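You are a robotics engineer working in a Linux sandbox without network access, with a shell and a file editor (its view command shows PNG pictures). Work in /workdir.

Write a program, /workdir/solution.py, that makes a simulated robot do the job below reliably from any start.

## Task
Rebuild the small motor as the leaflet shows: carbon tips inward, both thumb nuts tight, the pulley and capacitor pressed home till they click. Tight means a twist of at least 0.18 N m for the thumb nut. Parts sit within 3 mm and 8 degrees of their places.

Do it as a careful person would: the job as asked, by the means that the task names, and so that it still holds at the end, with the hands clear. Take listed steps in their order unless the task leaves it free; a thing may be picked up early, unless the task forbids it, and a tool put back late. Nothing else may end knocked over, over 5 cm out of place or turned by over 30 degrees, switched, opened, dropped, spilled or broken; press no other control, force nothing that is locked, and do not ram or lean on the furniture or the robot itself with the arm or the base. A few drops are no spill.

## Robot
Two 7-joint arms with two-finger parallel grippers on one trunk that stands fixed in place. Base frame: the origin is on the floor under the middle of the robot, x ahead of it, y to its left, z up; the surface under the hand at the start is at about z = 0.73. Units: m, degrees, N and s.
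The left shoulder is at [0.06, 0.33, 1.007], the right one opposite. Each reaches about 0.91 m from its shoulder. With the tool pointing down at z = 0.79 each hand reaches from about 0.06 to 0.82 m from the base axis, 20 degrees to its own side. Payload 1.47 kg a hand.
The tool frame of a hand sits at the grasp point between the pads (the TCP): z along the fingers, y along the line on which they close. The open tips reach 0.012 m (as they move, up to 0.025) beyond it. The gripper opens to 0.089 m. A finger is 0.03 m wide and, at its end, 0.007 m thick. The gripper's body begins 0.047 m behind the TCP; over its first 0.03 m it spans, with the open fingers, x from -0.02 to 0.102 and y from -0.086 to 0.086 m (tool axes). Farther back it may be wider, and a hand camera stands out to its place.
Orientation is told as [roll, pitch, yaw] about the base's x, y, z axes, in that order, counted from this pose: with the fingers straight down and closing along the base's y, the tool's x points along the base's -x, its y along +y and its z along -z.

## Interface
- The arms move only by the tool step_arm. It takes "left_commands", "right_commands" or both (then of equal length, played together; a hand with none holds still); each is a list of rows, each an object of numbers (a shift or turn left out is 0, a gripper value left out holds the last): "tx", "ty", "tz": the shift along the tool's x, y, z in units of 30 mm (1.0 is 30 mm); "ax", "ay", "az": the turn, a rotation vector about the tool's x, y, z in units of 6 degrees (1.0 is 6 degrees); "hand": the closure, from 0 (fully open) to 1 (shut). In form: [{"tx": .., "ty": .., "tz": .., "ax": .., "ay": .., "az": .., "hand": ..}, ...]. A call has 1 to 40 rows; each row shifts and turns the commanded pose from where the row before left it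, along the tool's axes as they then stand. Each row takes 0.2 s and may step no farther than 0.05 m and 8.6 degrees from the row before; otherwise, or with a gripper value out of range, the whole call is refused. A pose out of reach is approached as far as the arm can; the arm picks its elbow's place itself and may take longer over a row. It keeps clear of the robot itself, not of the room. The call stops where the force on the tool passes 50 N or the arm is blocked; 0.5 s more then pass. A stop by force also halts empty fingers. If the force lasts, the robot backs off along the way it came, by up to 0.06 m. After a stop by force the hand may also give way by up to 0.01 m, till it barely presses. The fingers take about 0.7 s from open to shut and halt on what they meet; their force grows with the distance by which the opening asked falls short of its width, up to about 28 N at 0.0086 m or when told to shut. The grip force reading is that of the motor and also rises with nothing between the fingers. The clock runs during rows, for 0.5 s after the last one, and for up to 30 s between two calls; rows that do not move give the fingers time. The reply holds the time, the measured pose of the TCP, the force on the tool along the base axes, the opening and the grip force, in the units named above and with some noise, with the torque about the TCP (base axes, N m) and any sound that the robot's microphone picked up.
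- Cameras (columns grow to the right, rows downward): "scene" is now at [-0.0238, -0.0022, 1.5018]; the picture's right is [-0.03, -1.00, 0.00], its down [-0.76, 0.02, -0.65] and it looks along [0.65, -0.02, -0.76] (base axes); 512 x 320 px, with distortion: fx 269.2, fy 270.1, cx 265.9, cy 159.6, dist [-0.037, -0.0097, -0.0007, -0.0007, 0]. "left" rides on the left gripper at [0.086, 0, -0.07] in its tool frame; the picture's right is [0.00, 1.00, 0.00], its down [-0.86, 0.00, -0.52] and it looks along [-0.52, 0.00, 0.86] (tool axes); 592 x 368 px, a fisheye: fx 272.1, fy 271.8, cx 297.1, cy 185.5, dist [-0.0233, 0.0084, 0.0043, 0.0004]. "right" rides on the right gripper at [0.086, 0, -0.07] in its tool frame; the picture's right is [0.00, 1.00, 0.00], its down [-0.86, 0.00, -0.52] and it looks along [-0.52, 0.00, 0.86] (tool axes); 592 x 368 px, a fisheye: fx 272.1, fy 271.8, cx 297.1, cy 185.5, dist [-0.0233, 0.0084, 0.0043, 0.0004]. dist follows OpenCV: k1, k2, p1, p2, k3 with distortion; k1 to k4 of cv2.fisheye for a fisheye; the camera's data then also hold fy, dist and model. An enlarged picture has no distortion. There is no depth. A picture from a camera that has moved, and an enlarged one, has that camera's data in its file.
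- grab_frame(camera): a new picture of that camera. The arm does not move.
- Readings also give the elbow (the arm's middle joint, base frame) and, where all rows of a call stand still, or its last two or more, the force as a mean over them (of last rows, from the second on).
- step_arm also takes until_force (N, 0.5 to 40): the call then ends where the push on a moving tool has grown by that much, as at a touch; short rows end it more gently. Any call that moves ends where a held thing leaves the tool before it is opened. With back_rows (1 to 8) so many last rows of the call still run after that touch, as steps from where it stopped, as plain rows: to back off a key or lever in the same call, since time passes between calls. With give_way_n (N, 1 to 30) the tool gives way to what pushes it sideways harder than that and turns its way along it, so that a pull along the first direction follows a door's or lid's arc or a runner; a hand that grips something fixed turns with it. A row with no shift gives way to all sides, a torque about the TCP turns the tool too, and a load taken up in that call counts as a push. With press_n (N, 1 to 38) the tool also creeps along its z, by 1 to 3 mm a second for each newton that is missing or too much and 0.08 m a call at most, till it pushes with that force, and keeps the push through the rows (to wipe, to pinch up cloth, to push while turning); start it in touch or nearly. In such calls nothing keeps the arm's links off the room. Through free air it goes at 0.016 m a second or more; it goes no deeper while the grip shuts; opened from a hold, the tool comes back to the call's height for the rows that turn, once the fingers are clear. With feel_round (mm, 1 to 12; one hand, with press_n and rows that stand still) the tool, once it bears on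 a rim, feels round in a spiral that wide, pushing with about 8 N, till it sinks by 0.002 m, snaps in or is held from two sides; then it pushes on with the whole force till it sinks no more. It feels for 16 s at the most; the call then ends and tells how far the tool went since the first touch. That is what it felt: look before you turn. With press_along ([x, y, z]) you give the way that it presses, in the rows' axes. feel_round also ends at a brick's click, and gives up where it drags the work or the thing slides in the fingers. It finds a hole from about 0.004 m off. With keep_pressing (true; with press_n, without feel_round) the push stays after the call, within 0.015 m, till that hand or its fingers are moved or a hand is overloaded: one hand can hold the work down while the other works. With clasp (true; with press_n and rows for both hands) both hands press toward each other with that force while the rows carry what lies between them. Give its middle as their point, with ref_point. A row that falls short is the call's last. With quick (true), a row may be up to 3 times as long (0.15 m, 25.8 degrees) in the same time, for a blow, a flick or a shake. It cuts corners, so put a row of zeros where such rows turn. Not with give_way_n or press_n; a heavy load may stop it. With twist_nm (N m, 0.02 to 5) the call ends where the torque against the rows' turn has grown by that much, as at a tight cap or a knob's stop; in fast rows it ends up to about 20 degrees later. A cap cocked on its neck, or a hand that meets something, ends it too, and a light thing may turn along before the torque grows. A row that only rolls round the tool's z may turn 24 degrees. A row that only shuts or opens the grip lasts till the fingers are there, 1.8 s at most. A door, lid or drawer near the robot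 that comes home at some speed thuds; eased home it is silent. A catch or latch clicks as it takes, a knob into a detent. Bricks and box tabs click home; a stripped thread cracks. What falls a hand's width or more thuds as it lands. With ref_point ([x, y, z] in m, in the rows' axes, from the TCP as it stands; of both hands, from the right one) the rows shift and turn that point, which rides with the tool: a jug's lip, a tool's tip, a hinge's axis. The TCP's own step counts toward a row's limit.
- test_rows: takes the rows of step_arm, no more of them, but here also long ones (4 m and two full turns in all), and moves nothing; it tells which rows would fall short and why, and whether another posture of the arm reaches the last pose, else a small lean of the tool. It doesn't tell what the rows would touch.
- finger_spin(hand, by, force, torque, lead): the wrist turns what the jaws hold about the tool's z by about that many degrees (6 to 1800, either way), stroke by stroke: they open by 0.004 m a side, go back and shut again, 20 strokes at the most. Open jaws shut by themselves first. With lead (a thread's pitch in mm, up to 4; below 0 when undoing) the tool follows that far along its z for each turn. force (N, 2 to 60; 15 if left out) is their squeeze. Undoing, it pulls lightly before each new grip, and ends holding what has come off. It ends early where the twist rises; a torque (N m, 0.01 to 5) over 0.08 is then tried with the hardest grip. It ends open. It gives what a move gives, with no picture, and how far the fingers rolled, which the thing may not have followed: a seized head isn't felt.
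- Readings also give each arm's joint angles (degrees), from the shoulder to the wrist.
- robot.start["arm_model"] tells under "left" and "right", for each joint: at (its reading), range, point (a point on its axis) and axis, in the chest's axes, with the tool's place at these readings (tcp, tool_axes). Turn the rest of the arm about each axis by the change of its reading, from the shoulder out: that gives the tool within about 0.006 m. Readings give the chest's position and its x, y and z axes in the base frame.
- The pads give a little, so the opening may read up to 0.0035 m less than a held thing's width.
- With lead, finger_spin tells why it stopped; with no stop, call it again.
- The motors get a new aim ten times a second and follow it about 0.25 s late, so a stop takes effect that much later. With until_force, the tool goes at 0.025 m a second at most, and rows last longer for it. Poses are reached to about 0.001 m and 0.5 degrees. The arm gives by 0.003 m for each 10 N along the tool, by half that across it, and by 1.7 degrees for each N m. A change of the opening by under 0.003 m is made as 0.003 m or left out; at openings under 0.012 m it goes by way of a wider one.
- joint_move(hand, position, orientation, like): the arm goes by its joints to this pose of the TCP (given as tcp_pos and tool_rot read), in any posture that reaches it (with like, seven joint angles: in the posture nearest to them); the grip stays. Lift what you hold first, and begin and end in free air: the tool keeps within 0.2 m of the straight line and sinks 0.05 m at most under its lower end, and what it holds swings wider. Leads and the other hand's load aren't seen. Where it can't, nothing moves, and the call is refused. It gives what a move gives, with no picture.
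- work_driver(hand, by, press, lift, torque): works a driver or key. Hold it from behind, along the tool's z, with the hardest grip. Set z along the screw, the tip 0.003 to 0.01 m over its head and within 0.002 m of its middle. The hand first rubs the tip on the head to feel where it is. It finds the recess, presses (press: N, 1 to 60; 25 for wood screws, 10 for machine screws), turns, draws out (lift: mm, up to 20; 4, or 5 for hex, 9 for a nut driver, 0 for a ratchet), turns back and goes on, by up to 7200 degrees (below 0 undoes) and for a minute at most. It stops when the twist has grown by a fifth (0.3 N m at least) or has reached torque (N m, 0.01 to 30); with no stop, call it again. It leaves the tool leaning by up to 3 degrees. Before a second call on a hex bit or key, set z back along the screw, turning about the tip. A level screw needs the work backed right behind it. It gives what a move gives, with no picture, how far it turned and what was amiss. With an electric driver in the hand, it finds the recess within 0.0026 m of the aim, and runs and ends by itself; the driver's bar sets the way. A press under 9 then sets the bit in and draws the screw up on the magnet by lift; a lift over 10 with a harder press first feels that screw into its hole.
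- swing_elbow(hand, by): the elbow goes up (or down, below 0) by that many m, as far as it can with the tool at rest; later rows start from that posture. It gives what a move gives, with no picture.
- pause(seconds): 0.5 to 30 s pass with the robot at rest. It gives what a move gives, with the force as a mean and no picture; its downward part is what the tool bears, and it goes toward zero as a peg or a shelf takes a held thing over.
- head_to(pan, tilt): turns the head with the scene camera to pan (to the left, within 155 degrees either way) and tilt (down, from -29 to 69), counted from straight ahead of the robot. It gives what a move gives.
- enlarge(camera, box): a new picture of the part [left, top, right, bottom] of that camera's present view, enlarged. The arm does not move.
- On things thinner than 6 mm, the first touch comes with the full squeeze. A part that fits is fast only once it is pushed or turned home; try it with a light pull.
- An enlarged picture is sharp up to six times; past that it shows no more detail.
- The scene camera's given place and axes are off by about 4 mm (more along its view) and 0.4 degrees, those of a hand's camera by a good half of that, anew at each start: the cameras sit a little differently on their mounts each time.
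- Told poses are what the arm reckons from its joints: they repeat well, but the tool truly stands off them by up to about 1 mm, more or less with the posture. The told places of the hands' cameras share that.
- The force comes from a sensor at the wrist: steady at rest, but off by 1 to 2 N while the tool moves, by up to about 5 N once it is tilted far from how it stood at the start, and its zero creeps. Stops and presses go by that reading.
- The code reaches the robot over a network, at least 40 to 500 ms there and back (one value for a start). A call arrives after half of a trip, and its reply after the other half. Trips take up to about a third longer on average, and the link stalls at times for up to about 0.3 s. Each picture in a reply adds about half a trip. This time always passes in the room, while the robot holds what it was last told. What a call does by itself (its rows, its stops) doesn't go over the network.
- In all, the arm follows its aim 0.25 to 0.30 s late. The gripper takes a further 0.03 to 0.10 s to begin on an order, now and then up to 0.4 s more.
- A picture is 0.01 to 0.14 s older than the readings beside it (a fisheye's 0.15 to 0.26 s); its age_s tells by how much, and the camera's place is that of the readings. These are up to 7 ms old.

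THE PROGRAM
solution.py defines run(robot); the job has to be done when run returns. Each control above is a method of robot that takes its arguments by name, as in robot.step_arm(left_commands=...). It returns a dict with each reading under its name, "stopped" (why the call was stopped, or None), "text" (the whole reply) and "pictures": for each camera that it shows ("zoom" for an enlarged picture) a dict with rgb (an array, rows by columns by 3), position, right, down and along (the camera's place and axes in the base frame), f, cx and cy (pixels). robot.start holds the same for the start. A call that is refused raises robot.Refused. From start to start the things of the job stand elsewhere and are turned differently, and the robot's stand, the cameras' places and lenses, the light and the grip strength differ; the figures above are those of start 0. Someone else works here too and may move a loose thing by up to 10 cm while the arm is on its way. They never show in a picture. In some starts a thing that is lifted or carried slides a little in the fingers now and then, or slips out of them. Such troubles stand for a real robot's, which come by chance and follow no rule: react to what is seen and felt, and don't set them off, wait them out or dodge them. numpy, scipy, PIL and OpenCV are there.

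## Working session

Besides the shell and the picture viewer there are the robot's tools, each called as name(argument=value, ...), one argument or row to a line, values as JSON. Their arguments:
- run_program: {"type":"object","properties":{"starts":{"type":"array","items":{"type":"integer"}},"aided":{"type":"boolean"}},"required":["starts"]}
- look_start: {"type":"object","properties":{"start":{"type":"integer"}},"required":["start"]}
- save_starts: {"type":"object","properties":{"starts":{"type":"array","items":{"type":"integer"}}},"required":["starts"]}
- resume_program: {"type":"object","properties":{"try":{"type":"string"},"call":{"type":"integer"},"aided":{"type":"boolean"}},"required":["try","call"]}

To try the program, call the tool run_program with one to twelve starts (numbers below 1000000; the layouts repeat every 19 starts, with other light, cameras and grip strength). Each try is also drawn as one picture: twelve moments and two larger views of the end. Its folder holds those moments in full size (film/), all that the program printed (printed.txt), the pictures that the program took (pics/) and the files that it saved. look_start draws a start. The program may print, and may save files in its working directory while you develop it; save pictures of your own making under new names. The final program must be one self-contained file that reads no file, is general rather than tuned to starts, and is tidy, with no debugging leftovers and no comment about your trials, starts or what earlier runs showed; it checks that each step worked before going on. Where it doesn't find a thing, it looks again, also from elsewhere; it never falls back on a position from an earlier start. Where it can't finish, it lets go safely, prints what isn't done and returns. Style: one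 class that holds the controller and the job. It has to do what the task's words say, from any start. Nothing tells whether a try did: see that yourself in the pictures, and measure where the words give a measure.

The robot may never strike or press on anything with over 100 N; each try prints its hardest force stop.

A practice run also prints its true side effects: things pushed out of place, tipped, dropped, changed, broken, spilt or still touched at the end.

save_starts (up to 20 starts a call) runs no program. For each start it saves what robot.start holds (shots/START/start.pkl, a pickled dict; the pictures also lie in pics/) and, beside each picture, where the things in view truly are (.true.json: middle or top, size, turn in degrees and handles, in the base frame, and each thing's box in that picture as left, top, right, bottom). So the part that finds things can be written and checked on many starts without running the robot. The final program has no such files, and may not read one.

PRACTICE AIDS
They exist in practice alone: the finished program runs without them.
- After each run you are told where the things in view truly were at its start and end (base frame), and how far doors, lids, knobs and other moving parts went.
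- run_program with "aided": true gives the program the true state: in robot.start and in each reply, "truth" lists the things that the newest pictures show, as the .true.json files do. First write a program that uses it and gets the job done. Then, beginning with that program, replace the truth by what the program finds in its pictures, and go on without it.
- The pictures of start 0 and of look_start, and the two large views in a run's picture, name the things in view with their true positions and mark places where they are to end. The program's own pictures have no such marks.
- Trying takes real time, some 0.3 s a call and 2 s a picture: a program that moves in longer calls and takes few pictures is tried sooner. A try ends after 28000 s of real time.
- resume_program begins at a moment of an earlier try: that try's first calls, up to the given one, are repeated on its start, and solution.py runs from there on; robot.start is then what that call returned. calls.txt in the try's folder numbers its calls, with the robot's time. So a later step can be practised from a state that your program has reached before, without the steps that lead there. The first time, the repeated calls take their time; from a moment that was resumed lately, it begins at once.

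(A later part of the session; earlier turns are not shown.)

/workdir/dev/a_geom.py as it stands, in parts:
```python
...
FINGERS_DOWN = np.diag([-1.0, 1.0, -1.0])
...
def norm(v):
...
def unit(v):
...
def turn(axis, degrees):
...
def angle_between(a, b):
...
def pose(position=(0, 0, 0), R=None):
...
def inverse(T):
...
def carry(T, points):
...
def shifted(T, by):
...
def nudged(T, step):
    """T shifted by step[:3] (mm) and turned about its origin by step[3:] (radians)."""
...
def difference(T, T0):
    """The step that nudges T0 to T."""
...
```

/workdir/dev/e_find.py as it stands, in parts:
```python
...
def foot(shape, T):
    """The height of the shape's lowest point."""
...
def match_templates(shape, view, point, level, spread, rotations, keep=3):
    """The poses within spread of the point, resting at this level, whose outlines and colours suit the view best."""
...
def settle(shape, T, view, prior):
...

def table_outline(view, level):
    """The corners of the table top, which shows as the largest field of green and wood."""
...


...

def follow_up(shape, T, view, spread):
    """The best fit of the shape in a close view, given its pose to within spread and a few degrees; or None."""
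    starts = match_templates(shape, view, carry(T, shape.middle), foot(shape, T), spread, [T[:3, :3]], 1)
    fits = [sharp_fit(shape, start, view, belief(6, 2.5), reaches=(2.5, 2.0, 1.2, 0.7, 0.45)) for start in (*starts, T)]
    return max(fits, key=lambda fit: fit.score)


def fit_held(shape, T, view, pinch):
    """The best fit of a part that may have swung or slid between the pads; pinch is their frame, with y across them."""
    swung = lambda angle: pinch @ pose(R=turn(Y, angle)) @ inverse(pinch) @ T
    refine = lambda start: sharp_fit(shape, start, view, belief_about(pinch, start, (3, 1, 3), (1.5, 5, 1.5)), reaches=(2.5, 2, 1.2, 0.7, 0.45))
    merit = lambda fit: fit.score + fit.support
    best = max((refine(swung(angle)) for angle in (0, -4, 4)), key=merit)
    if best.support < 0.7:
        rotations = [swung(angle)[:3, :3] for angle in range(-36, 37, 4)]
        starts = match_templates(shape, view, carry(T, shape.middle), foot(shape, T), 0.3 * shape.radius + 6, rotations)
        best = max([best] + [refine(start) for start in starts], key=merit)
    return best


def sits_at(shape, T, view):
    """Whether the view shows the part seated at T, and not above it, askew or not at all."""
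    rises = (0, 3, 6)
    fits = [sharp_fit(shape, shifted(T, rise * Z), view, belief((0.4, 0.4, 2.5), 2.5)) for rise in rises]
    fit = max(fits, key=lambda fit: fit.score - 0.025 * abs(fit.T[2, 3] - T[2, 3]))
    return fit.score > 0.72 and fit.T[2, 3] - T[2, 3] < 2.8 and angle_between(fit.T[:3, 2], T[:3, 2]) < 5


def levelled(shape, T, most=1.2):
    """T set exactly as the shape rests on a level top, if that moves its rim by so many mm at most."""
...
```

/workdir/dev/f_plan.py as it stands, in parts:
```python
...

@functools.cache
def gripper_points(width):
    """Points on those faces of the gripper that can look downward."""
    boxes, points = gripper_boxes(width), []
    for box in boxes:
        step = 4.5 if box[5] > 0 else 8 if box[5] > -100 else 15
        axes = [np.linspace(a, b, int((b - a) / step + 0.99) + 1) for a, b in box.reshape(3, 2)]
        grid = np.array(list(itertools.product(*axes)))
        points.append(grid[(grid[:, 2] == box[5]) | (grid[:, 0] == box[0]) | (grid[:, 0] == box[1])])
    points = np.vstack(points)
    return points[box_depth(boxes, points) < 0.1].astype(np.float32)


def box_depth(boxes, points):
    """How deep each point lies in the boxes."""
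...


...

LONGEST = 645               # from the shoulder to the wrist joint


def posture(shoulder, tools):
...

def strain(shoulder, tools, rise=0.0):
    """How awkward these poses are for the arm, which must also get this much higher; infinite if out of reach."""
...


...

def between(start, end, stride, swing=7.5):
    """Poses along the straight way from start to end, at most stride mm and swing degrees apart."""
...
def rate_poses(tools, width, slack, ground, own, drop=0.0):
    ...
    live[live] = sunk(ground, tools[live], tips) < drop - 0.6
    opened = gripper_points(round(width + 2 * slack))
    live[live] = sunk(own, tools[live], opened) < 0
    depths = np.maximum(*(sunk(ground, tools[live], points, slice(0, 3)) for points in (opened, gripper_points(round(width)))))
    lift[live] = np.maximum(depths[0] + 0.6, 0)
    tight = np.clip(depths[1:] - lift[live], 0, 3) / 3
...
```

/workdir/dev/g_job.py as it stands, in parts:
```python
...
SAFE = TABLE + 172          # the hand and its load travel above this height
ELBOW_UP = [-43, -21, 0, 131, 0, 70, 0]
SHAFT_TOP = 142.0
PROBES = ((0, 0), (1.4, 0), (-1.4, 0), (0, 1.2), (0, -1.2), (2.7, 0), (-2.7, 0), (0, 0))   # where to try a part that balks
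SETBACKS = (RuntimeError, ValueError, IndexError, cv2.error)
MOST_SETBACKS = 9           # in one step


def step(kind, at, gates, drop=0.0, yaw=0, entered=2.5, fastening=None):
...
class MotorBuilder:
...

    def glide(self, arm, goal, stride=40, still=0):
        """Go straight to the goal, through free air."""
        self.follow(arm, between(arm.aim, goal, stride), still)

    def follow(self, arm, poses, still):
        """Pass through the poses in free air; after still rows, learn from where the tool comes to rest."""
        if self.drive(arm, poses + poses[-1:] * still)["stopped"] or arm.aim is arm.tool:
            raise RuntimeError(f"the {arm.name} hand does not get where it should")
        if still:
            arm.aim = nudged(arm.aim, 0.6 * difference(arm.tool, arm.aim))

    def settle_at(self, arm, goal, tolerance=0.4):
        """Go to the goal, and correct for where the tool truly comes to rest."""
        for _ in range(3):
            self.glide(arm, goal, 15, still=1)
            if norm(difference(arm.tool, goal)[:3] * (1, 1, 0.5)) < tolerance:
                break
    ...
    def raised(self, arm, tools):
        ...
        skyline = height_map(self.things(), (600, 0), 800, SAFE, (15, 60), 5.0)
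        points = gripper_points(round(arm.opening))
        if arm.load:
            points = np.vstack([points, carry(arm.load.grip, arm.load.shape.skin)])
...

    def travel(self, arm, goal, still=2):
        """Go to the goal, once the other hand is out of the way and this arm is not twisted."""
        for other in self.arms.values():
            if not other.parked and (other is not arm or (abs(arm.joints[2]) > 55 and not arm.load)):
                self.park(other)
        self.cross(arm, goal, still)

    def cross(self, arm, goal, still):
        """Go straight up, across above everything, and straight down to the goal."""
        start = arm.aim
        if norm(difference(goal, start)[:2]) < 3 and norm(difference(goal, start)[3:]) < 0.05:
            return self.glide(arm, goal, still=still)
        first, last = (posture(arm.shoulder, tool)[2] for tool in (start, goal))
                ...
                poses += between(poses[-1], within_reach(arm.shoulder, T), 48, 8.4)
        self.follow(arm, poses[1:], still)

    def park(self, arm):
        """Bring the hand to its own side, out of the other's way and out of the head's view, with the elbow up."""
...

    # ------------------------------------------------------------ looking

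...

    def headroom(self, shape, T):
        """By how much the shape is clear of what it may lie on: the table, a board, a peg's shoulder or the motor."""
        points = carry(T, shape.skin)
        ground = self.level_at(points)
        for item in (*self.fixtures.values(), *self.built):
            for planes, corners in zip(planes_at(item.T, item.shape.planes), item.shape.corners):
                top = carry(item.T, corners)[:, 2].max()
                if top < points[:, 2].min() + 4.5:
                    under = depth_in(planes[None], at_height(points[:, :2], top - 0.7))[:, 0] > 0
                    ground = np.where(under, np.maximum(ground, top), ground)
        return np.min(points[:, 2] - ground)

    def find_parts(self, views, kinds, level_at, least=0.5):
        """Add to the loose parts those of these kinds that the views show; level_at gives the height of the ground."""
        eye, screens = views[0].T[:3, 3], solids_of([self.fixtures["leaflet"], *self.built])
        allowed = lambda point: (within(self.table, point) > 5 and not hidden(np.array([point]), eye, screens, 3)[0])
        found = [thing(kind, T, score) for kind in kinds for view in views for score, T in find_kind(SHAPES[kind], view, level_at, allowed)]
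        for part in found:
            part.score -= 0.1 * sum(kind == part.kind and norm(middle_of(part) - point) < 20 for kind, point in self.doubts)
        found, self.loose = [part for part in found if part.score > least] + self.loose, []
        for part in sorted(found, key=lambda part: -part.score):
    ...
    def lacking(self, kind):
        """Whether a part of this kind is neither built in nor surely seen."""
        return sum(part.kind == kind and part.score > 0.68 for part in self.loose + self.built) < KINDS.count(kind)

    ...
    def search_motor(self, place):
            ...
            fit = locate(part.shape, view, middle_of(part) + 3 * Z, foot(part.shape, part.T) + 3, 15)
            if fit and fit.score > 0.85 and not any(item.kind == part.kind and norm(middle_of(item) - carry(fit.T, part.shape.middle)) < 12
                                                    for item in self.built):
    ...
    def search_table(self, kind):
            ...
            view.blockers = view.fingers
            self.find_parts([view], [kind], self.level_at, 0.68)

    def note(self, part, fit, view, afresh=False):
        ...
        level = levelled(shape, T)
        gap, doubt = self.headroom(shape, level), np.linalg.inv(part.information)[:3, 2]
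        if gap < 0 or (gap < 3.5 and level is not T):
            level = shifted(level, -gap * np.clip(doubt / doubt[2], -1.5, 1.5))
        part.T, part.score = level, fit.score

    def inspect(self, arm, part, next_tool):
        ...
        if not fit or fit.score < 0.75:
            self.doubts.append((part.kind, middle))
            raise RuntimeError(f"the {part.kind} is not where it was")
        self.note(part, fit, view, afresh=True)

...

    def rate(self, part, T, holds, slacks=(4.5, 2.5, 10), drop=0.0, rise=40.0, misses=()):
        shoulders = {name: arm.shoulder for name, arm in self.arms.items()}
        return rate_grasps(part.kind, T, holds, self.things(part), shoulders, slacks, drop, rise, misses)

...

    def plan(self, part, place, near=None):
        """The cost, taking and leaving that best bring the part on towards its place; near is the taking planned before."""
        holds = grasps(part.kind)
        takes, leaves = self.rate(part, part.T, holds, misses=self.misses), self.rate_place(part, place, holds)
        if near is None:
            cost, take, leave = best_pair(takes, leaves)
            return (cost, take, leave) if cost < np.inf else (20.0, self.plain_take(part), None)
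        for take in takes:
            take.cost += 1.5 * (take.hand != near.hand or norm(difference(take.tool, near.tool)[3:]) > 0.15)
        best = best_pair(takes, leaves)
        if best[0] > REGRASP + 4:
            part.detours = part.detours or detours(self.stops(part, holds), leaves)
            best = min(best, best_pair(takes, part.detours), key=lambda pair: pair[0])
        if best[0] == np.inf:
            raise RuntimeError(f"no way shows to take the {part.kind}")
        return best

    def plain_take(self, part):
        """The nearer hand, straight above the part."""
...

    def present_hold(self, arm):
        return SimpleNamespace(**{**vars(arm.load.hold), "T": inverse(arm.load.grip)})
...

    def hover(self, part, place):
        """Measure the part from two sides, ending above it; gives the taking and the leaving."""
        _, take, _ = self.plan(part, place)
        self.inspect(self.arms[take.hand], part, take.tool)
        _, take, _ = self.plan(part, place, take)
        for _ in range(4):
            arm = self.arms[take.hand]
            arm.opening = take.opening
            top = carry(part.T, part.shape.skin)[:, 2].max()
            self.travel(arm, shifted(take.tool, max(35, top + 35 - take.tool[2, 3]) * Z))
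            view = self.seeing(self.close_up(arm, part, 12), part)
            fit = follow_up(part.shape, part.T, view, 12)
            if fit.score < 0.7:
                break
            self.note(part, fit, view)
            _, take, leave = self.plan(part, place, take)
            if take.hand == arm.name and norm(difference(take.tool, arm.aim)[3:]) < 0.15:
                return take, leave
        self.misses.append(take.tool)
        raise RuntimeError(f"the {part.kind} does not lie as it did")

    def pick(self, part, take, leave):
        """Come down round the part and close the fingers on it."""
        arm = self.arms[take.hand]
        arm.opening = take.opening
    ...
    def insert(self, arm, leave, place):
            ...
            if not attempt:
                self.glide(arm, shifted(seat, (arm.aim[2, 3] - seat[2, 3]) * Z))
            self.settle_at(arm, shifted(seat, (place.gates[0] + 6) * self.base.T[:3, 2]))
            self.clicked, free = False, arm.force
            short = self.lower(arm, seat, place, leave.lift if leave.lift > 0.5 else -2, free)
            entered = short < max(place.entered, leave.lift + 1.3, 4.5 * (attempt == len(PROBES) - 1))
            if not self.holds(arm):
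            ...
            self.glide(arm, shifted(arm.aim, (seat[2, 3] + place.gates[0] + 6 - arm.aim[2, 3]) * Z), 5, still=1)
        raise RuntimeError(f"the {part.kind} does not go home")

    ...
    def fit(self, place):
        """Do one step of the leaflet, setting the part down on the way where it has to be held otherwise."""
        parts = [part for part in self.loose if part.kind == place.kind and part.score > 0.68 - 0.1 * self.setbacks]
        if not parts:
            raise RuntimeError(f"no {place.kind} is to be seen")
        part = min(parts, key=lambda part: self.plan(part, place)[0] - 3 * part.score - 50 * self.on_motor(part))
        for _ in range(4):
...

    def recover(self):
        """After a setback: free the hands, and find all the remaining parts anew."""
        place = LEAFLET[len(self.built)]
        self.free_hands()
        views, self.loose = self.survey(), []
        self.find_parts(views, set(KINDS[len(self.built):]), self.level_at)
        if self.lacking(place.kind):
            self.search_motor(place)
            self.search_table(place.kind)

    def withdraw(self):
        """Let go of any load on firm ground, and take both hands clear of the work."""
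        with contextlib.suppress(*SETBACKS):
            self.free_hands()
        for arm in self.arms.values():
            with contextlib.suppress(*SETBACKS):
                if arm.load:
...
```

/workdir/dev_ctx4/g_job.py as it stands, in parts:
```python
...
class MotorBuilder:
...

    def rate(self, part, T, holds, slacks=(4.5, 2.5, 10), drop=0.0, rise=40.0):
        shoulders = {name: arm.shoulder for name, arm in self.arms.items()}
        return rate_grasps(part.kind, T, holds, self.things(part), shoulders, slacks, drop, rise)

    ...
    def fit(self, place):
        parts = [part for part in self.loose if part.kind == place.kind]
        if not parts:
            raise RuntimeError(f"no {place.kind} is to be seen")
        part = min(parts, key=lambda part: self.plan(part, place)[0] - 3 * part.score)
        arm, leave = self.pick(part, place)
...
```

View /tmp/m.png

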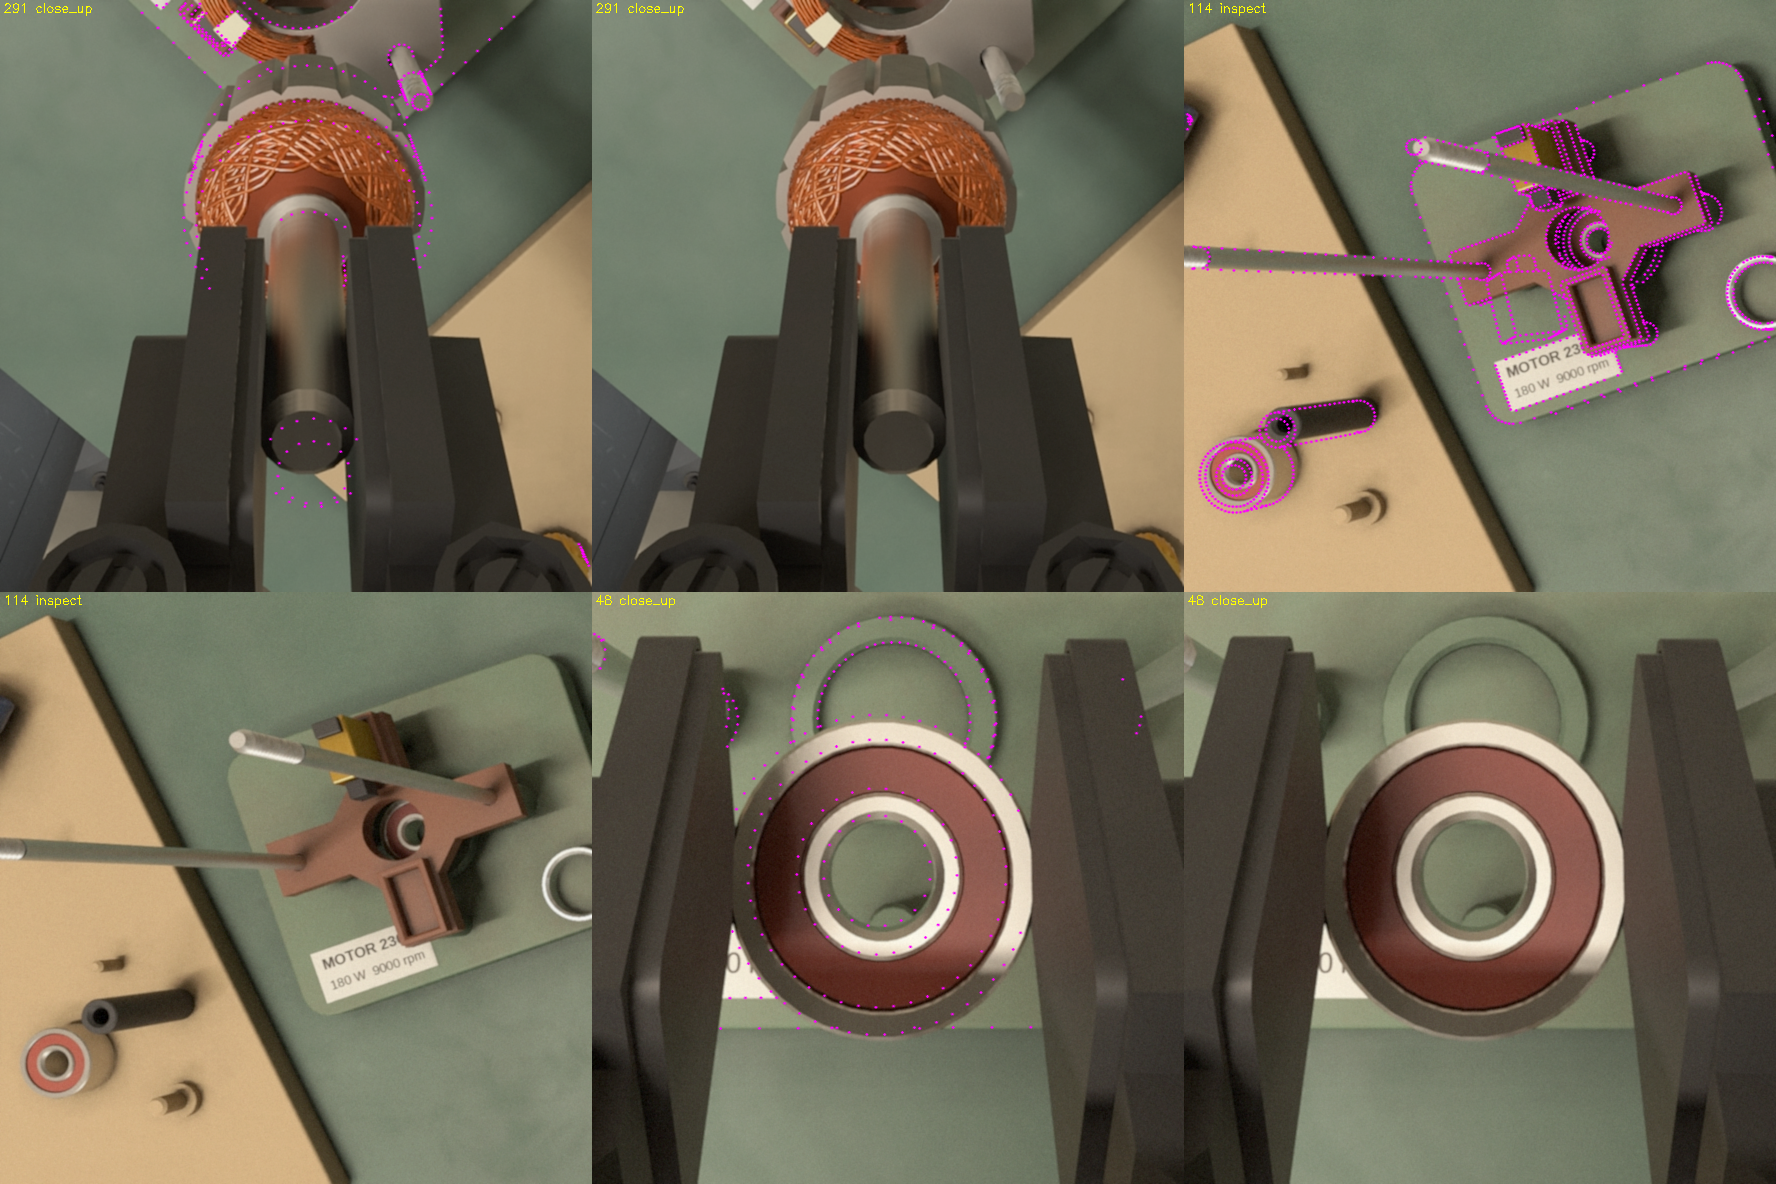

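```bash
cd /workdir && cat > /tmp/t8.py <<'E'
exec(open('/workdir/dev/off.py').read())
def L(*a): pass
for run,n in (('020_start2',48),('020_start1',50),('020_start18',111),('020_start9',128),('020_start2',291),('020_start2',308),('020_start1',232),('020_start9',278),('020_start1',334)):
    v,b=view(run,n); arm=b.arms[v.cam]; part=arm.load; TL=truth_log(run)
    part.T,pinch=arm.tool@part.grip,arm.tool@part.pinch; v=b.seeing(v,part); T=part.T; shape=part.shape
    c,tilt=true_of(TL,n,part.kind,middle_of(part))
    print(run,n,part.kind,'true',c,tilt,'view angle %.0f'%angle_between(T[:3,2],v.T[:3,3]-middle_of(part)))
    for ang,sl in ((0,0),(-4,0),(4,0),(0,3),(0,6)):
        start=shifted(pinch@pose(R=turn(Y,ang))@inverse(pinch)@T,-sl*Z)
        f=sharp_fit(shape,start,v,belief_about(pinch,start,(3,1,3),(1.5,5,1.5)),reaches=(2.5,2,1.2,0.7,0.45))
        d=difference(f.T@pose(shape.middle),T@pose(shape.middle)); sp=np.sqrt(np.diag(np.linalg.inv(f.information)))
        print('   ',ang,sl,'sc%.2f sup%.2f'%(f.score,f.support),d[:3].round(1),np.degrees(d[3:]).round(1),'sd',sp[:3].round(2),np.degrees(sp[3:]).round(1))
E
python /tmp/t8.py
```

```text
020_start2 48 bearing true [529. 151. 883.] 1 view angle 1
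    0 0 sc1.25 sup0.97 [-0.3 -0.4 -1.7] [-0.6 -5.3 -0. ] sd [0.06 0.13 0.21] [0.9 0.5 1.5]
    -4 0 sc1.25 sup0.98 [-0.9 -0.3 -1.4] [-0.6  7.2  0.1] sd [0.06 0.12 0.22] [0.9 0.5 1.5]
    4 0 sc1.24 sup0.95 [-0.3 -0.5 -1.8] [-0.1 -5.7 -0. ] sd [0.06 0.11 0.22] [0.8 0.5 1.5]
    0 3 sc1.25 sup0.98 [-0.3 -0.4 -1.8] [-0.8 -5.3 -0. ] sd [0.08 0.14 0.22] [1.  0.6 1.5]
    0 6 sc1.25 sup0.98 [-0.3 -0.4 -1.9] [-0.6 -5.3 -0. ] sd [0.08 0.15 0.22] [1.1 0.6 1.5]
020_start1 50 bearing true [629. -50. 882.] 1 view angle 178
    0 0 sc1.19 sup0.97 [ 1.5  0.9 -2.3] [-0.2 -5.4 -0. ] sd [0.03 0.04 0.22] [1.2 0.8 1.5]
    -4 0 sc1.20 sup0.99 [ 1.   0.9 -2.2] [-0.3  8.1  0.1] sd [0.03 0.04 0.2 ] [0.9 0.4 1.5]
    4 0 sc0.67 sup0.42 [-0.6 -0.4 -1.4] [ 0. -3. -0.] sd [0.06 0.05 0.38] [1.3 1.  1.5]
    0 3 sc1.20 sup0.98 [ 1.5  0.9 -2.3] [-0.1 -5.4  0. ] sd [0.03 0.04 0.22] [1.1 0.8 1.5]
    0 6 sc1.20 sup0.98 [ 1.5  0.9 -2.4] [-0.  -5.1  0. ] sd [0.03 0.04 0.24] [1.2 1.1 1.5]
020_start18 111 bearing true [680. 150. 883.] 0 view angle 2
    0 0 sc1.16 sup0.96 [ 0.7  0.6 -1.5] [-0.6 -5.4 -0.1] sd [0.07 0.13 0.21] [1.  0.6 1.5]
    -4 0 sc1.16 sup0.96 [ 0.1  0.6 -1.5] [-0.8  8.1  0.1] sd [0.06 0.11 0.2 ] [0.8 0.4 1.5]
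    4 0 sc1.16 sup0.97 [ 0.7  0.6 -1.5] [-0.3 -5.7 -0. ] sd [0.06 0.11 0.2 ] [0.8 0.5 1.5]
    0 3 sc1.17 sup0.97 [ 0.5  0.6 -1.9] [-0.5 -1.3 -0. ] sd [0.33 0.18 0.26] [1.3 2.4 1.5]
    0 6 sc1.18 sup0.98 [ 0.2  0.5 -2.2] [0.1 6.  0. ] sd [0.25 0.17 0.3 ] [1.3 1.9 1.5]
020_start9 128 bearing true [630. -50. 883.] 1 view angle 1
    0 0 sc1.26 sup0.98 [-0.8 -1.3 -1.2] [0.1 0.8 0. ] sd [0.34 0.18 0.22] [1.3 2.5 1.5]
    -4 0 sc1.26 sup0.97 [-1.1 -1.3 -0.8] [ 0.8  6.8 -0.1] sd [0.06 0.11 0.2 ] [0.8 0.5 1.5]
    4 0 sc1.25 sup0.98 [-0.5 -1.1 -1.5] [ 0.1 -5.9 -0. ] sd [0.06 0.11 0.21] [0.8 0.5 1.5]
    0 3 sc1.25 sup0.99 [-0.5 -1.  -1.8] [-0.2 -5.7  0. ] sd [0.08 0.14 0.22] [1.  0.6 1.5]
    0 6 sc1.25 sup0.98 [-0.6 -1.  -2.1] [-0.3 -4.7  0. ] sd [0.19 0.16 0.3 ] [1.2 1.3 1.5]
020_start2 291 rotor true [538. 132. 941.] 0 view angle 21
    0 0 sc0.74 sup0.51 [-0.5  0.2 -1.5] [0.1 0.3 0. ] sd [0.32 0.34 0.99] [0.3 0.3 1.5]
    -4 0 sc0.67 sup0.53 [-3.6 -3.2 -0.5] [-2.5  3.6 -0.1] sd [0.22 0.2  0.91] [0.2 0.2 1.5]
    4 0 sc0.60 sup0.33 [2.8 2.  0.2] [ 0.9 -1.9  0. ] sd [0.35 0.36 0.92] [0.3 0.3 1.5]
    0 3 sc0.79 sup0.56 [-0.8 -0.3 -3.2] [-1.3  1.   0.1] sd [0.25 0.25 0.82] [0.2 0.2 1.5]
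    0 6 sc0.86 sup0.68 [ 0.5  1.  -4.5] [ 0.1 -0.4 -0. ] sd [0.19 0.2  0.57] [0.2 0.2 1.5]
020_start2 308 rotor true [554. 150. 840.] 2 view angle 21
    0 0 sc0.85 sup0.71 [-0.   0.8 -4.7] [ 1.4 -1.5 -0.1] sd [0.21 0.23 0.56] [0.2 0.2 1.5]
    -4 0 sc0.74 sup0.55 [-1.8 -2.6 -2.6] [-2.   0.6  0. ] sd [0.26 0.28 0.87] [0.3 0.2 1.5]
    4 0 sc0.70 sup0.48 [3.2 2.1 4.2] [ 0.4 -2.5  0.1] sd [0.25 0.31 0.78] [0.3 0.2 1.5]
    0 3 sc0.85 sup0.71 [-0.1  0.7 -4.9] [ 1.5 -1.5 -0.1] sd [0.2  0.23 0.55] [0.2 0.2 1.5]
    0 6 sc0.77 sup0.58 [-0.4  0.5 -4.7] [ 1.3  0.3 -0. ] sd [0.29 0.28 0.63] [0.2 0.2 1.5]
020_start1 232 rotor true [637. -59. 947.] 1 view angle 21
    0 0 sc0.80 sup0.56 [-0.9 -1.  -1.9] [-0.5 -0.5  0. ] sd [0.34 0.25 0.7 ] [0.2 0.3 1.5]
    -4 0 sc0.73 sup0.58 [-4.1 -1.9 -2.3] [-1.   1.9 -0. ] sd [0.24 0.19 0.65] [0.2 0.2 1.5]
    4 0 sc0.75 sup0.49 [3.2 0.8 0.4] [ 0.4 -2.7 -0. ] sd [0.28 0.21 0.58] [0.2 0.2 1.5]
    0 3 sc0.90 sup0.72 [ 1.1  1.1 -0.3] [ 0.9 -1.3 -0.1] sd [0.22 0.18 0.47] [0.1 0.2 1.5]
    0 6 sc0.84 sup0.60 [ 1.   1.  -1.5] [ 0.3 -0.1  0. ] sd [0.26 0.25 0.61] [0.2 0.2 1.5]
020_start9 278 rotor true [632. -64. 949.] 1 view angle 20
    0 0 sc0.92 sup0.73 [1.3 0.3 0.3] [ 0.5 -0.8  0. ] sd [0.21 0.17 0.49] [0.1 0.2 1.5]
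    -4 0 sc0.73 sup0.54 [-3.5 -2.1 -1.9] [-0.9  2.1  0. ] sd [0.22 0.21 0.65] [0.2 0.2 1.5]
    4 0 sc0.92 sup0.73 [1.3 0.3 0.2] [ 0.5 -0.8 -0.1] sd [0.21 0.17 0.49] [0.1 0.2 1.5]
    0 3 sc0.93 sup0.73 [1.3 0.2 0.1] [ 0.5 -0.8  0. ] sd [0.2  0.17 0.48] [0.1 0.2 1.5]
    0 6 sc0.86 sup0.62 [ 1.1  0.  -1.5] [-0.5 -0.  -0. ] sd [0.24 0.22 0.6 ] [0.2 0.2 1.5]
020_start1 334 washer true [642. -32. 894.] 2 view angle 31
    0 0 sc1.20 sup0.96 [-1.2 -0.6 -0.4] [-3.6  1.   0.1] sd [0.19 0.36 0.64] [0.9 0.8 1.5]
    -4 0 sc1.19 sup0.94 [-1.4 -0.9 -0.9] [-4.3  1.4  0.1] sd [0.2  0.39 0.68] [1.  0.9 1.5]
    4 0 sc1.17 sup0.91 [-1.  -0.1  0.7] [-0.7 -0.8  0.1] sd [0.19 0.35 0.63] [0.8 0.7 1.5]
    0 3 sc1.20 sup0.94 [-1.6 -1.3 -1.7] [-5.1  2.1  0.1] sd [0.21 0.39 0.69] [1.1 0.9 1.5]
    0 6 sc0.36 sup0.31 [ 0.2  1.9 -6.4] [-3.6  2.4  0. ] sd [0.43 1.04 1.89] [2.  1.6 1.5]
```

```bash
cd /workdir && cp -r dev dev_ctx5
python - <<'E'
import re
def sub(f,a,b,n=1):
    s=open('/workdir/dev/'+f).read(); assert s.count(a)>=1,(f,a); assert n==0 or s.count(a)==n,(f,a,s.count(a)); open('/workdir/dev/'+f,'w').write(s.replace(a,b))
open('/workdir/dev/ed.py','w').write('''def sub(f,a,b,n=1):
    s=open('/workdir/dev/'+f).read(); assert s.count(a)>=1,(f,a); assert n==0 or s.count(a)==n,(f,a,s.count(a)); open('/workdir/dev/'+f,'w').write(s.replace(a,b))
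def redo(f,start,end,new):
    s=open('/workdir/dev/'+f).read(); i=s.index(start); j=s.index(end,i+1) if end else len(s); open('/workdir/dev/'+f,'w').write(s[:i]+new+s[j:])
''')
exec(open('/workdir/dev/ed.py').read())
# ---- f_plan
redo('f_plan.py','@functools.cache\ndef gripper_points','def box_depth','''@functools.cache
def gripper_points(width):
    """Points on those faces of the gripper that can look downward: close-set on the fingers, wider apart on the rest."""
    boxes, fingers, rest = gripper_boxes(width), [], []
    for box in boxes:
        step, points = (4.5, fingers) if box[5] > -40 else (9, rest)
        axes = [np.linspace(a, b, int((b - a) / step + 0.99) + 1) for a, b in box.reshape(3, 2)]
        grid = np.array(list(itertools.product(*axes)))
        grid = grid[(grid[:, 2] == box[5]) | (grid[:, 0] == box[0]) | (grid[:, 0] == box[1])]
        points.append(grid[box_depth(boxes, grid) < 0.1])
    return np.vstack(fingers), np.vstack(rest)


''')
sub('f_plan.py','''    opened = gripper_points(round(width + 2 * slack))
    live[live] = sunk(own, tools[live], opened) < 0
    depths = np.maximum(*(sunk(ground, tools[live], points, slice(0, 3)) for points in (opened, gripper_points(round(width)))))
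''','''    (opened, rest), (closed, links) = gripper_points(round(width + 2 * slack)), gripper_points(round(width))
    live[live] = sunk(own, tools[live], np.vstack([opened, rest[rest[:, 2] > -80]])) < 0
    depths = np.maximum(sunk(ground, tools[live], np.vstack([opened, closed]), [0, 1, 2]),
                        sunk(ground, tools[live], np.unique(np.vstack([rest, links]), axis=0), [1, 1, 2]))
''')
sub('f_plan.py','''LONGEST = 645               # from the shoulder to the wrist joint
''','''LONGEST = 645               # from the shoulder to the wrist joint
SHORTEST = 200              # the same, seen from above
''')
redo('f_plan.py','def strain','def between','''def easy_joints(shoulder, tool):
    """Roughly the joint angles with which the arm takes this pose with its elbow up and nothing twisted."""
    wrist, stretch, roll = posture(shoulder, tool)
    corner = lambda a, b, c: np.degrees(np.arccos(np.clip((a * a + b * b - c * c) / (2 * a * b), -1, 1)))
    side, out = np.sign(shoulder[1]), wrist - shoulder
    upper, elbow = angle_between(out, Z) - corner(298, stretch, 351) - 10, 202 - corner(298, 351, stretch)
    azimuth, lean = np.degrees([np.arctan2(out[1], out[0]), np.arctan2(tool[:2, 2] @ unit(out[:2]), -tool[2, 2])])
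    return [float(angle) for angle in (-side * azimuth, upper, 0, elbow, 0, 180 - upper - elbow - lean, side * roll)]


def twisted(joints):
    """Whether the arm has drifted into a posture that shortens its reach or brings the elbow down."""
    return joints[1] > 80 or abs(joints[2]) > 75 or abs(joints[4]) > 100


def strain(shoulder, tools, rise=0.0):
    """How awkward these poses are for the arm, which must also get this much higher; infinite if out of reach."""
    wrist, stretch, roll = posture(shoulder, tools)
    stretch, out = np.maximum(stretch, norm(wrist + rise * Z - shoulder)), norm((wrist - shoulder)[..., :2])
    cost = np.maximum(stretch - 590, 0) / 25 + np.maximum(320 - out, 0) / 50 + 0.8 * (roll / 150) ** 2
    return np.where((stretch < LONGEST) & (out > SHORTEST) & (wrist[..., 0] > shoulder[0]) & (np.abs(roll) < 158), cost, np.inf)


def within_reach(shoulder, tool):
    """The tool pose, drawn in towards the shoulder or pushed out from it as far as need be."""
    inward = unit((shoulder - tool[:3, 3]) * (1, 1, 0))
    for _ in range(6):
        wrist, stretch, _ = posture(shoulder, tool)
        tool = shifted(tool, inward * (max(stretch - LONGEST, 0) - max(SHORTEST - norm((wrist - shoulder)[:2]), 0)))
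    return tool


''')
# ---- e_find
redo('e_find.py','def follow_up','def sits_at','''def follow_up(shape, T, view, spread):
    """The best fit of the shape in a close view, given its pose to within spread and a few degrees."""
    refine = lambda start: sharp_fit(shape, start, view, belief(6, 2.5), reaches=(2.5, 2.0, 1.2, 0.7, 0.45))
    fits = [refine(T)]
    for rise in (0, 5, -5, 10, -10):
        starts = match_templates(shape, view, carry(T, shape.middle) + rise * Z, foot(shape, T) + rise, spread, [T[:3, :3]], 1)
        fits += [refine(start) for start in starts]
        if max(fit.support for fit in fits) > 0.8:
            break
    return max(fits, key=lambda fit: fit.score)


def fit_held(shape, T, view, pinch):
    """The best fit of a part that may have swung or slid between the pads; pinch is their frame, with y across them."""
    moved = lambda swing, slide=0: shifted(pinch @ pose(R=turn(Y, swing)) @ inverse(pinch) @ T, -slide * Z)
    refine = lambda start, play: sharp_fit(shape, start, view, belief_about(pinch, start, (3, 0.8, 3), (0.8, play, 0.8)),
                                           reaches=(2.5, 2, 1.2, 0.7, 0.45))
    best = refine(T, 1.0)
    merit = lambda fit: fit.score + fit.support
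    if best.support < 0.88:
        best = max([best] + [refine(moved(*move), 3) for move in itertools.product((0, -1.5, 1.5, -5, 5), (0, 3, 6))], key=merit)
    if best.support < 0.65:
        rotations = [moved(swing)[:3, :3] for swing in range(-36, 37, 4)]
        starts = match_templates(shape, view, carry(T, shape.middle), foot(shape, T), 0.3 * shape.radius + 6, rotations)
        best = max([best] + [refine(start, 5) for start in starts], key=merit)
    return best


''')
# ---- g_job
sub('g_job.py','ELBOW_UP = [-43, -21, 0, 131, 0, 70, 0]\n','')
redo('g_job.py','    def glide(self','    def settle_at','''    def glide(self, arm, goal, stride=40, still=0):
        """Go straight to the goal, through free air."""
        if not self.follow(arm, between(arm.aim, goal, stride), still):
            raise RuntimeError(f"the {arm.name} hand does not reach where it should")

    def follow(self, arm, poses, still):
        """Pass through the poses in free air, and after still rows learn from where the tool rests; whether it gets there."""
        stopped = self.drive(arm, poses + poses[-1:] * still)["stopped"]
        if stopped:
            raise RuntimeError(f"the {arm.name} hand was stopped: {stopped}")
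        arrived = arm.aim is not arm.tool
        if arrived and still:
            arm.aim = nudged(arm.aim, 0.6 * difference(arm.tool, arm.aim))
        return arrived

''')
sub('g_job.py','points = gripper_points(round(arm.opening))\n','points = np.vstack(gripper_points(round(arm.opening)))\n')
redo('g_job.py','    def travel(self','    def cross','''    def travel(self, arm, goal, still=2):
        """Go to the goal, once the other hand is out of the way; an arm that gets twisted comes anew, by its joints."""
        for other in self.arms.values():
            if other is not arm and not other.parked:
                self.park(other)
        if not self.cross(arm, goal, still) or twisted(arm.joints):
            self.rest_at(arm, at_height([carry(self.base.T, (-150 * arm.side, -70, 0))[:2]], 1000)[0])
            self.swing(arm, within_reach(arm.shoulder, shifted(self.raised(arm, goal[None])[0], 55 * Z)))
            if not self.cross(arm, goal, still):
                raise RuntimeError(f"the {arm.name} hand does not reach where it should")

''')
sub('g_job.py','''"""Go straight up, across above everything, and straight down to the goal."""''','''"""Go straight up, across above everything, and straight down to the goal; whether the hand gets there."""''')
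sub('g_job.py','return self.glide(arm, goal, still=still)','return self.follow(arm, between(start, goal, 40), still)')
sub('g_job.py','        self.follow(arm, poses[1:], still)\n','        return self.follow(arm, poses[1:], still)\n')
redo('g_job.py','    def park(self','    # ------------------------------------------------------------ looking','''    def swing(self, arm, goal):
        """Go to the goal by the joints, into the easy posture."""
        angles = Rotation.from_matrix(goal[:3, :3] @ FINGERS_DOWN).as_euler("xyz", degrees=True)
        self.call("joint_move", hand=arm.name, position=(goal[:3, 3] / 1000).tolist(), orientation=angles.tolist(),
                  like=easy_joints(arm.shoulder, goal))
        arm.aim = goal

    def rest_at(self, arm, position):
        """Bring the hand to a place high above everything, fingers down, and straighten the arm out there."""
        goal = within_reach(arm.shoulder, tool_at(arm.shoulder, position, -Z, 0))
        if not self.cross(arm, goal, still=0) or abs(arm.joints[2]) > 20 or abs(arm.joints[4]) > 40:
            self.swing(arm, goal)

    def park(self, arm):
        """Bring the hand to its own side, out of the other's way and out of the head's view."""
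        self.rest_at(arm, np.array([330.0, 580 * arm.side, 1010]))
        arm.parked = True

''')
redo('g_job.py','    def headroom','    def find_parts','''    def headroom(self, shape, T):
        """By how much the shape is clear of what it may lie on: the table, a board, its rails, a peg's shoulder or the motor."""
        points = carry(T, shape.skin)
        ground = self.level_at(points)
        for item in (*self.fixtures.values(), *self.built):
            for planes, corners in zip(planes_at(item.T, item.shape.planes), item.shape.corners):
                top, sides = carry(item.T, corners)[:, 2].max(), planes[np.abs(planes[:, 2]) < 0.5]
                if top < points[:, 2].min() + 9.5 and np.ptp(corners[:, :2], axis=0).max() > 9:
                    under = (sides[:, 3] - at_height(points[:, :2], top) @ sides[:, :3].T).min(1) > 1.8
                    ground = np.where(under, np.maximum(ground, top), ground)
        return np.min(points[:, 2] - ground)

    def grounded(self, shape, T, way, snap=0.0):
        """T slid along the way till the shape is on what it lies on, if it is in that or less than snap above it."""
        gap = self.headroom(shape, T)
        return shifted(T, -gap * np.clip(way / way[2], -1.5, 1.5)) if gap < snap else T

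''')
sub('g_job.py','''        for part in found:
            part.score -= 0.1''','''        for part in found:
            part.T = self.grounded(part.shape, part.T, eye - middle_of(part), -2.5)
            part.score -= 0.1''')
sub('g_job.py','''        gap, doubt = self.headroom(shape, level), np.linalg.inv(part.information)[:3, 2]
        if gap < 0 or (gap < 3.5 and level is not T):
            level = shifted(level, -gap * np.clip(doubt / doubt[2], -1.5, 1.5))
        part.T, part.score = level, fit.score
''','''        part.T = self.grounded(shape, level, np.linalg.inv(part.information)[:3, 2], 0.0 if level is T else 3.5)
        part.score = fit.score
''')
sub('g_job.py','''            self.doubts.append((part.kind, middle))
''','''            self.doubts.append((part.kind, middle))
            self.loose = [other for other in self.loose if other is not part]
''')
sub('g_job.py','if fit and fit.score > 0.85 and not any','if fit and fit.score > 0.95 and not any')
sub('g_job.py','''    def rate(self, part, T, holds, slacks=(4.5, 2.5, 10), drop=0.0, rise=40.0, misses=()):
        shoulders = {name: arm.shoulder for name, arm in self.arms.items()}
        return rate_grasps(part.kind, T, holds, self.things(part), shoulders, slacks, drop, rise, misses)''','''    def rate(self, part, T, holds, slacks=(4.5, 2.5, 10), drop=0.0, rise=40.0):
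        shoulders = {name: arm.shoulder for name, arm in self.arms.items()}
        return rate_grasps(part.kind, T, holds, self.things(part), shoulders, slacks, drop, rise, self.misses)''')
redo('g_job.py','    def plan(self','    def present_hold','''    def plan(self, part, place, near=None):
        """The cost, taking and leaving that best bring the part on towards its place; near is the taking planned before.

        Where no way shows, there is no leaving, and the taking is only a pose to look from."""
        holds = grasps(part.kind)
        takes, leaves = self.rate(part, part.T, holds), self.rate_place(part, place, holds)
        for take in takes if near else ():
            take.cost += 1.5 * (take.hand != near.hand or norm(difference(take.tool, near.tool)[3:]) > 0.15)
        best = best_pair(takes, leaves)
        if near and best[0] > REGRASP + 4:
            part.detours = part.detours or detours(self.stops(part, holds), leaves)
            best = min(best, best_pair(takes, part.detours), key=lambda pair: pair[0])
        if best[0] < np.inf:
            return best
        arm = self.nearer_arm(middle_of(part))
        return 20.0, SimpleNamespace(hand=arm.name, tool=self.viewpoint(arm, middle_of(part), 0, 10), opening=WIDEST), None

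''')
redo('g_job.py','    def hover(self','    def pick(self','''    def hover(self, part, place):
        """Measure the part from two sides, ending above it; gives the taking and the leaving."""
        _, take, _ = self.plan(part, place)
        self.inspect(self.arms[take.hand], part, take.tool)
        _, take, leave = self.plan(part, place, take)
        for _ in range(4):
            arm = self.arms[take.hand]
            arm.opening = take.opening
            top = carry(part.T, part.shape.skin)[:, 2].max()
            self.travel(arm, shifted(take.tool, max(35, top + 35 - take.tool[2, 3]) * Z) if leave else take.tool)
            view = self.seeing(self.close_up(arm, part, 12), part)
            fit = follow_up(part.shape, part.T, view, 12)
            if fit.score < 0.7:
                break
            self.note(part, fit, view)
            poised, (_, take, leave) = leave is not None, self.plan(part, place, take)
            if not leave:
                raise RuntimeError(f"no way shows to take the {part.kind}")
            if poised and take.hand == arm.name and norm(difference(take.tool, arm.aim)[3:]) < 0.15:
                return take, leave
        self.misses.append(take.tool)
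        raise RuntimeError(f"the {part.kind} does not lie as it did")

''')
sub('g_job.py','''                self.glide(arm, shifted(seat, (arm.aim[2, 3] - seat[2, 3]) * Z))
            self.settle_at(arm, shifted(seat, (place.gates[0] + 6) * self.base.T[:3, 2]))
''','''                self.glide(arm, shifted(seat, (arm.aim[2, 3] - seat[2, 3]) * Z), still=1)
            poised = shifted(seat, (place.gates[0] + 6) * self.base.T[:3, 2])
            if arm.aim[2, 3] > poised[2, 3] + 15 and self.drive(arm, between(arm.aim, poised, 5), until_force=8)["stopped"]:
                break
            self.settle_at(arm, poised)
''')
sub('g_job.py','4.5 * (attempt == len(PROBES) - 1))','7 * (attempt == len(PROBES) - 1))')
sub('g_job.py','''        raise RuntimeError(f"the {part.kind} does not go home")''','''        self.misses.append(leave.tool)
        raise RuntimeError(f"the {part.kind} does not go home")''')
sub('g_job.py','''        parts = [part for part in self.loose if part.kind == place.kind and part.score > 0.68 - 0.1 * self.setbacks]
        if not parts:
            raise RuntimeError(f"no {place.kind} is to be seen")
        part = min(parts, key=lambda part: self.plan(part, place)[0] - 3 * part.score - 50 * self.on_motor(part))''','''        parts = [part for part in self.loose if part.kind == place.kind]
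        if not parts:
            raise RuntimeError(f"no {place.kind} is to be seen")
        part = min(parts, key=lambda part: self.plan(part, place)[0] + 20 * (part.score < SURE) - 50 * self.on_motor(part))''')
sub('g_job.py','''sum(part.kind == kind and part.score > 0.68 for part''','''sum(part.kind == kind and part.score > SURE for part''')
sub('g_job.py','self.find_parts([view], [kind], self.level_at, 0.68)','self.find_parts([view], [kind], self.level_at, SURE)')
sub('g_job.py','MOST_SETBACKS = 9           # in one step\n','MOST_SETBACKS = 9           # in one step\nSURE = 0.68                 # the score above which a find is taken for true\n')
redo('g_job.py','    def recover(self','    def withdraw','''    def recover(self):
        """After a setback: free the hands, and find anew all parts that are not where they were."""
        place = LEAFLET[len(self.built)]
        self.free_hands()
        views = self.survey()
        self.loose = [part for part in self.loose if part.kind != place.kind and any(still_there(part.shape, part.T, view) for view in views)]
        self.find_parts(views, {kind for kind in KINDS if self.lacking(kind)}, self.level_at)
        for part in [part for part in self.loose if part.kind == place.kind and part.score < SURE]:
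            with contextlib.suppress(RuntimeError):
                arm = self.nearer_arm(middle_of(part))
                self.inspect(arm, part, tool_at(arm.shoulder, middle_of(part), -Z, 0))
        if self.lacking(place.kind):
            self.search_motor(place)
            self.search_table(place.kind)

''')
sub('e_find.py','def table_outline','''def still_there(shape, T, view):
    """Whether the view bears out the shape where it was found before."""
    middle = carry(T, shape.middle)
    if not in_frame(view, project(view, middle)[0]):
        return False
    score, now = settle(shape, T, view, belief((3, 3, 1), 3))
    return score > 0.75 and norm(carry(now, shape.middle) - middle) < 5


def table_outline''')
E
grep -n "gripper_points" dev/*.py; python /tmp/t6.py 83 56 2>&1 | tail -30
```

```text
dev/f_plan.py:26:def gripper_points(width):
dev/f_plan.py:231:    (opened, rest), (closed, links) = gripper_points(round(width + 2 * slack)), gripper_points(round(width))
dev/g_job.py:137:        points = np.vstack(gripper_points(round(arm.opening)))
83 capacitor [802.8 328.9 742.5] z[-0.006 -1.     0.   ] yaw179.7 leaflet [914.8  88.4 730. ] z[ 0.231 -0.973  0.   ] yaw13.4
take 0 {}
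leave 272 {24: 272}
    right 24 [11.  0. 38.] [-0.5   0.   -0.87] 0.1 yaw-150 lean30 roll-0 c0.3 l0.0
    left 24 [11.  0. 38.] [-0.5   0.   -0.87] 0.1 yaw-150 lean30 roll-0 c0.5 l0.0
    right 24 [16.  0. 35.] [-0.5   0.   -0.87] 0.3 yaw-165 lean30 roll-0 c0.4 l0.0
[array([512.,  77., 730.]), array([ 562., -388.,  730.]), array([682., 332., 739.])]
[(384, 'inf', '1'), (281, 'inf', 'inf'), (396, 'inf', '6'), (281, 'inf', '3'), (391, 'inf', '6'), (224, 'inf', '1'), (107, 'inf', '3'), (212, 'inf', '6'), (107, 'inf', '5'), (212, 'inf', '6'), (195, 'inf', '1'), (87, 'inf', '5'), (198, 'inf', '3'), (87, 'inf', '3'), (200, 'inf', '3')]
56 holder [495.8 213.8 735.9] z[-0.975 -0.223 -0.   ] yaw-153.1 leaflet [878.7 -60.5 730. ] z[-0.034 -0.999 -0.   ] yaw-2.0
take 50 {30.2: 50}
    left 30.2 [21.  3. 20.] [-1.  0. -0.] 1.7 yaw-167 lean0 roll-0 c0.5 l0.0
    left 30.2 [23.  3. 14.] [-0.97  0.    0.26] 1.5 yaw-167 lean-15 roll-0 c0.8 l0.0
    right 30.2 [25.  3. 12.] [-0.87  0.   -0.5 ] 1.9 yaw-167 lean30 roll-0 c0.9 l0.0
leave 19 {12: 19}
    right 12 [  0. -10.  32.] [ 0.  0. -1.] 0.8 yaw-180 lean-0 roll0 c2.1 l0.0
    right 12 [  0. -10.  34.] [ 0.  0. -1.] 1.3 yaw-180 lean-0 roll0 c1.9 l0.0
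    right 12 [ 0.  0. 35.] [ 0.  0. -1.] 1.2 yaw-180 lean-0 roll0 c2.1 l0.0
[array([513., -74., 730.]), array([ 623., -544.,  730.]), array([653., 441., 730.])]
[(461, 'inf', '3'), (447, 'inf', '3'), (461, 'inf', '3'), (459, 'inf', '4'), (284, 'inf', 'inf'), (263, 'inf', 'inf'), (288, 'inf', 'inf'), (283, 'inf', 'inf'), (288, '2', 'inf'), (263, '3', 'inf'), (284, '3', 'inf'), (283, '2', 'inf'), (455, 'inf', 'inf'), (415, 'inf', 'inf'), (447, 'inf', 'inf'), (410, 'inf', 'inf'), (466, 'inf', '5'), (395, 'inf', 'inf'), (462, 'inf', '4'), (390, 'inf', '5'), (209, 'inf', '3'), (202, 'inf', '3'), (209, 'inf', '3'), (206, 'inf', '4')]
```

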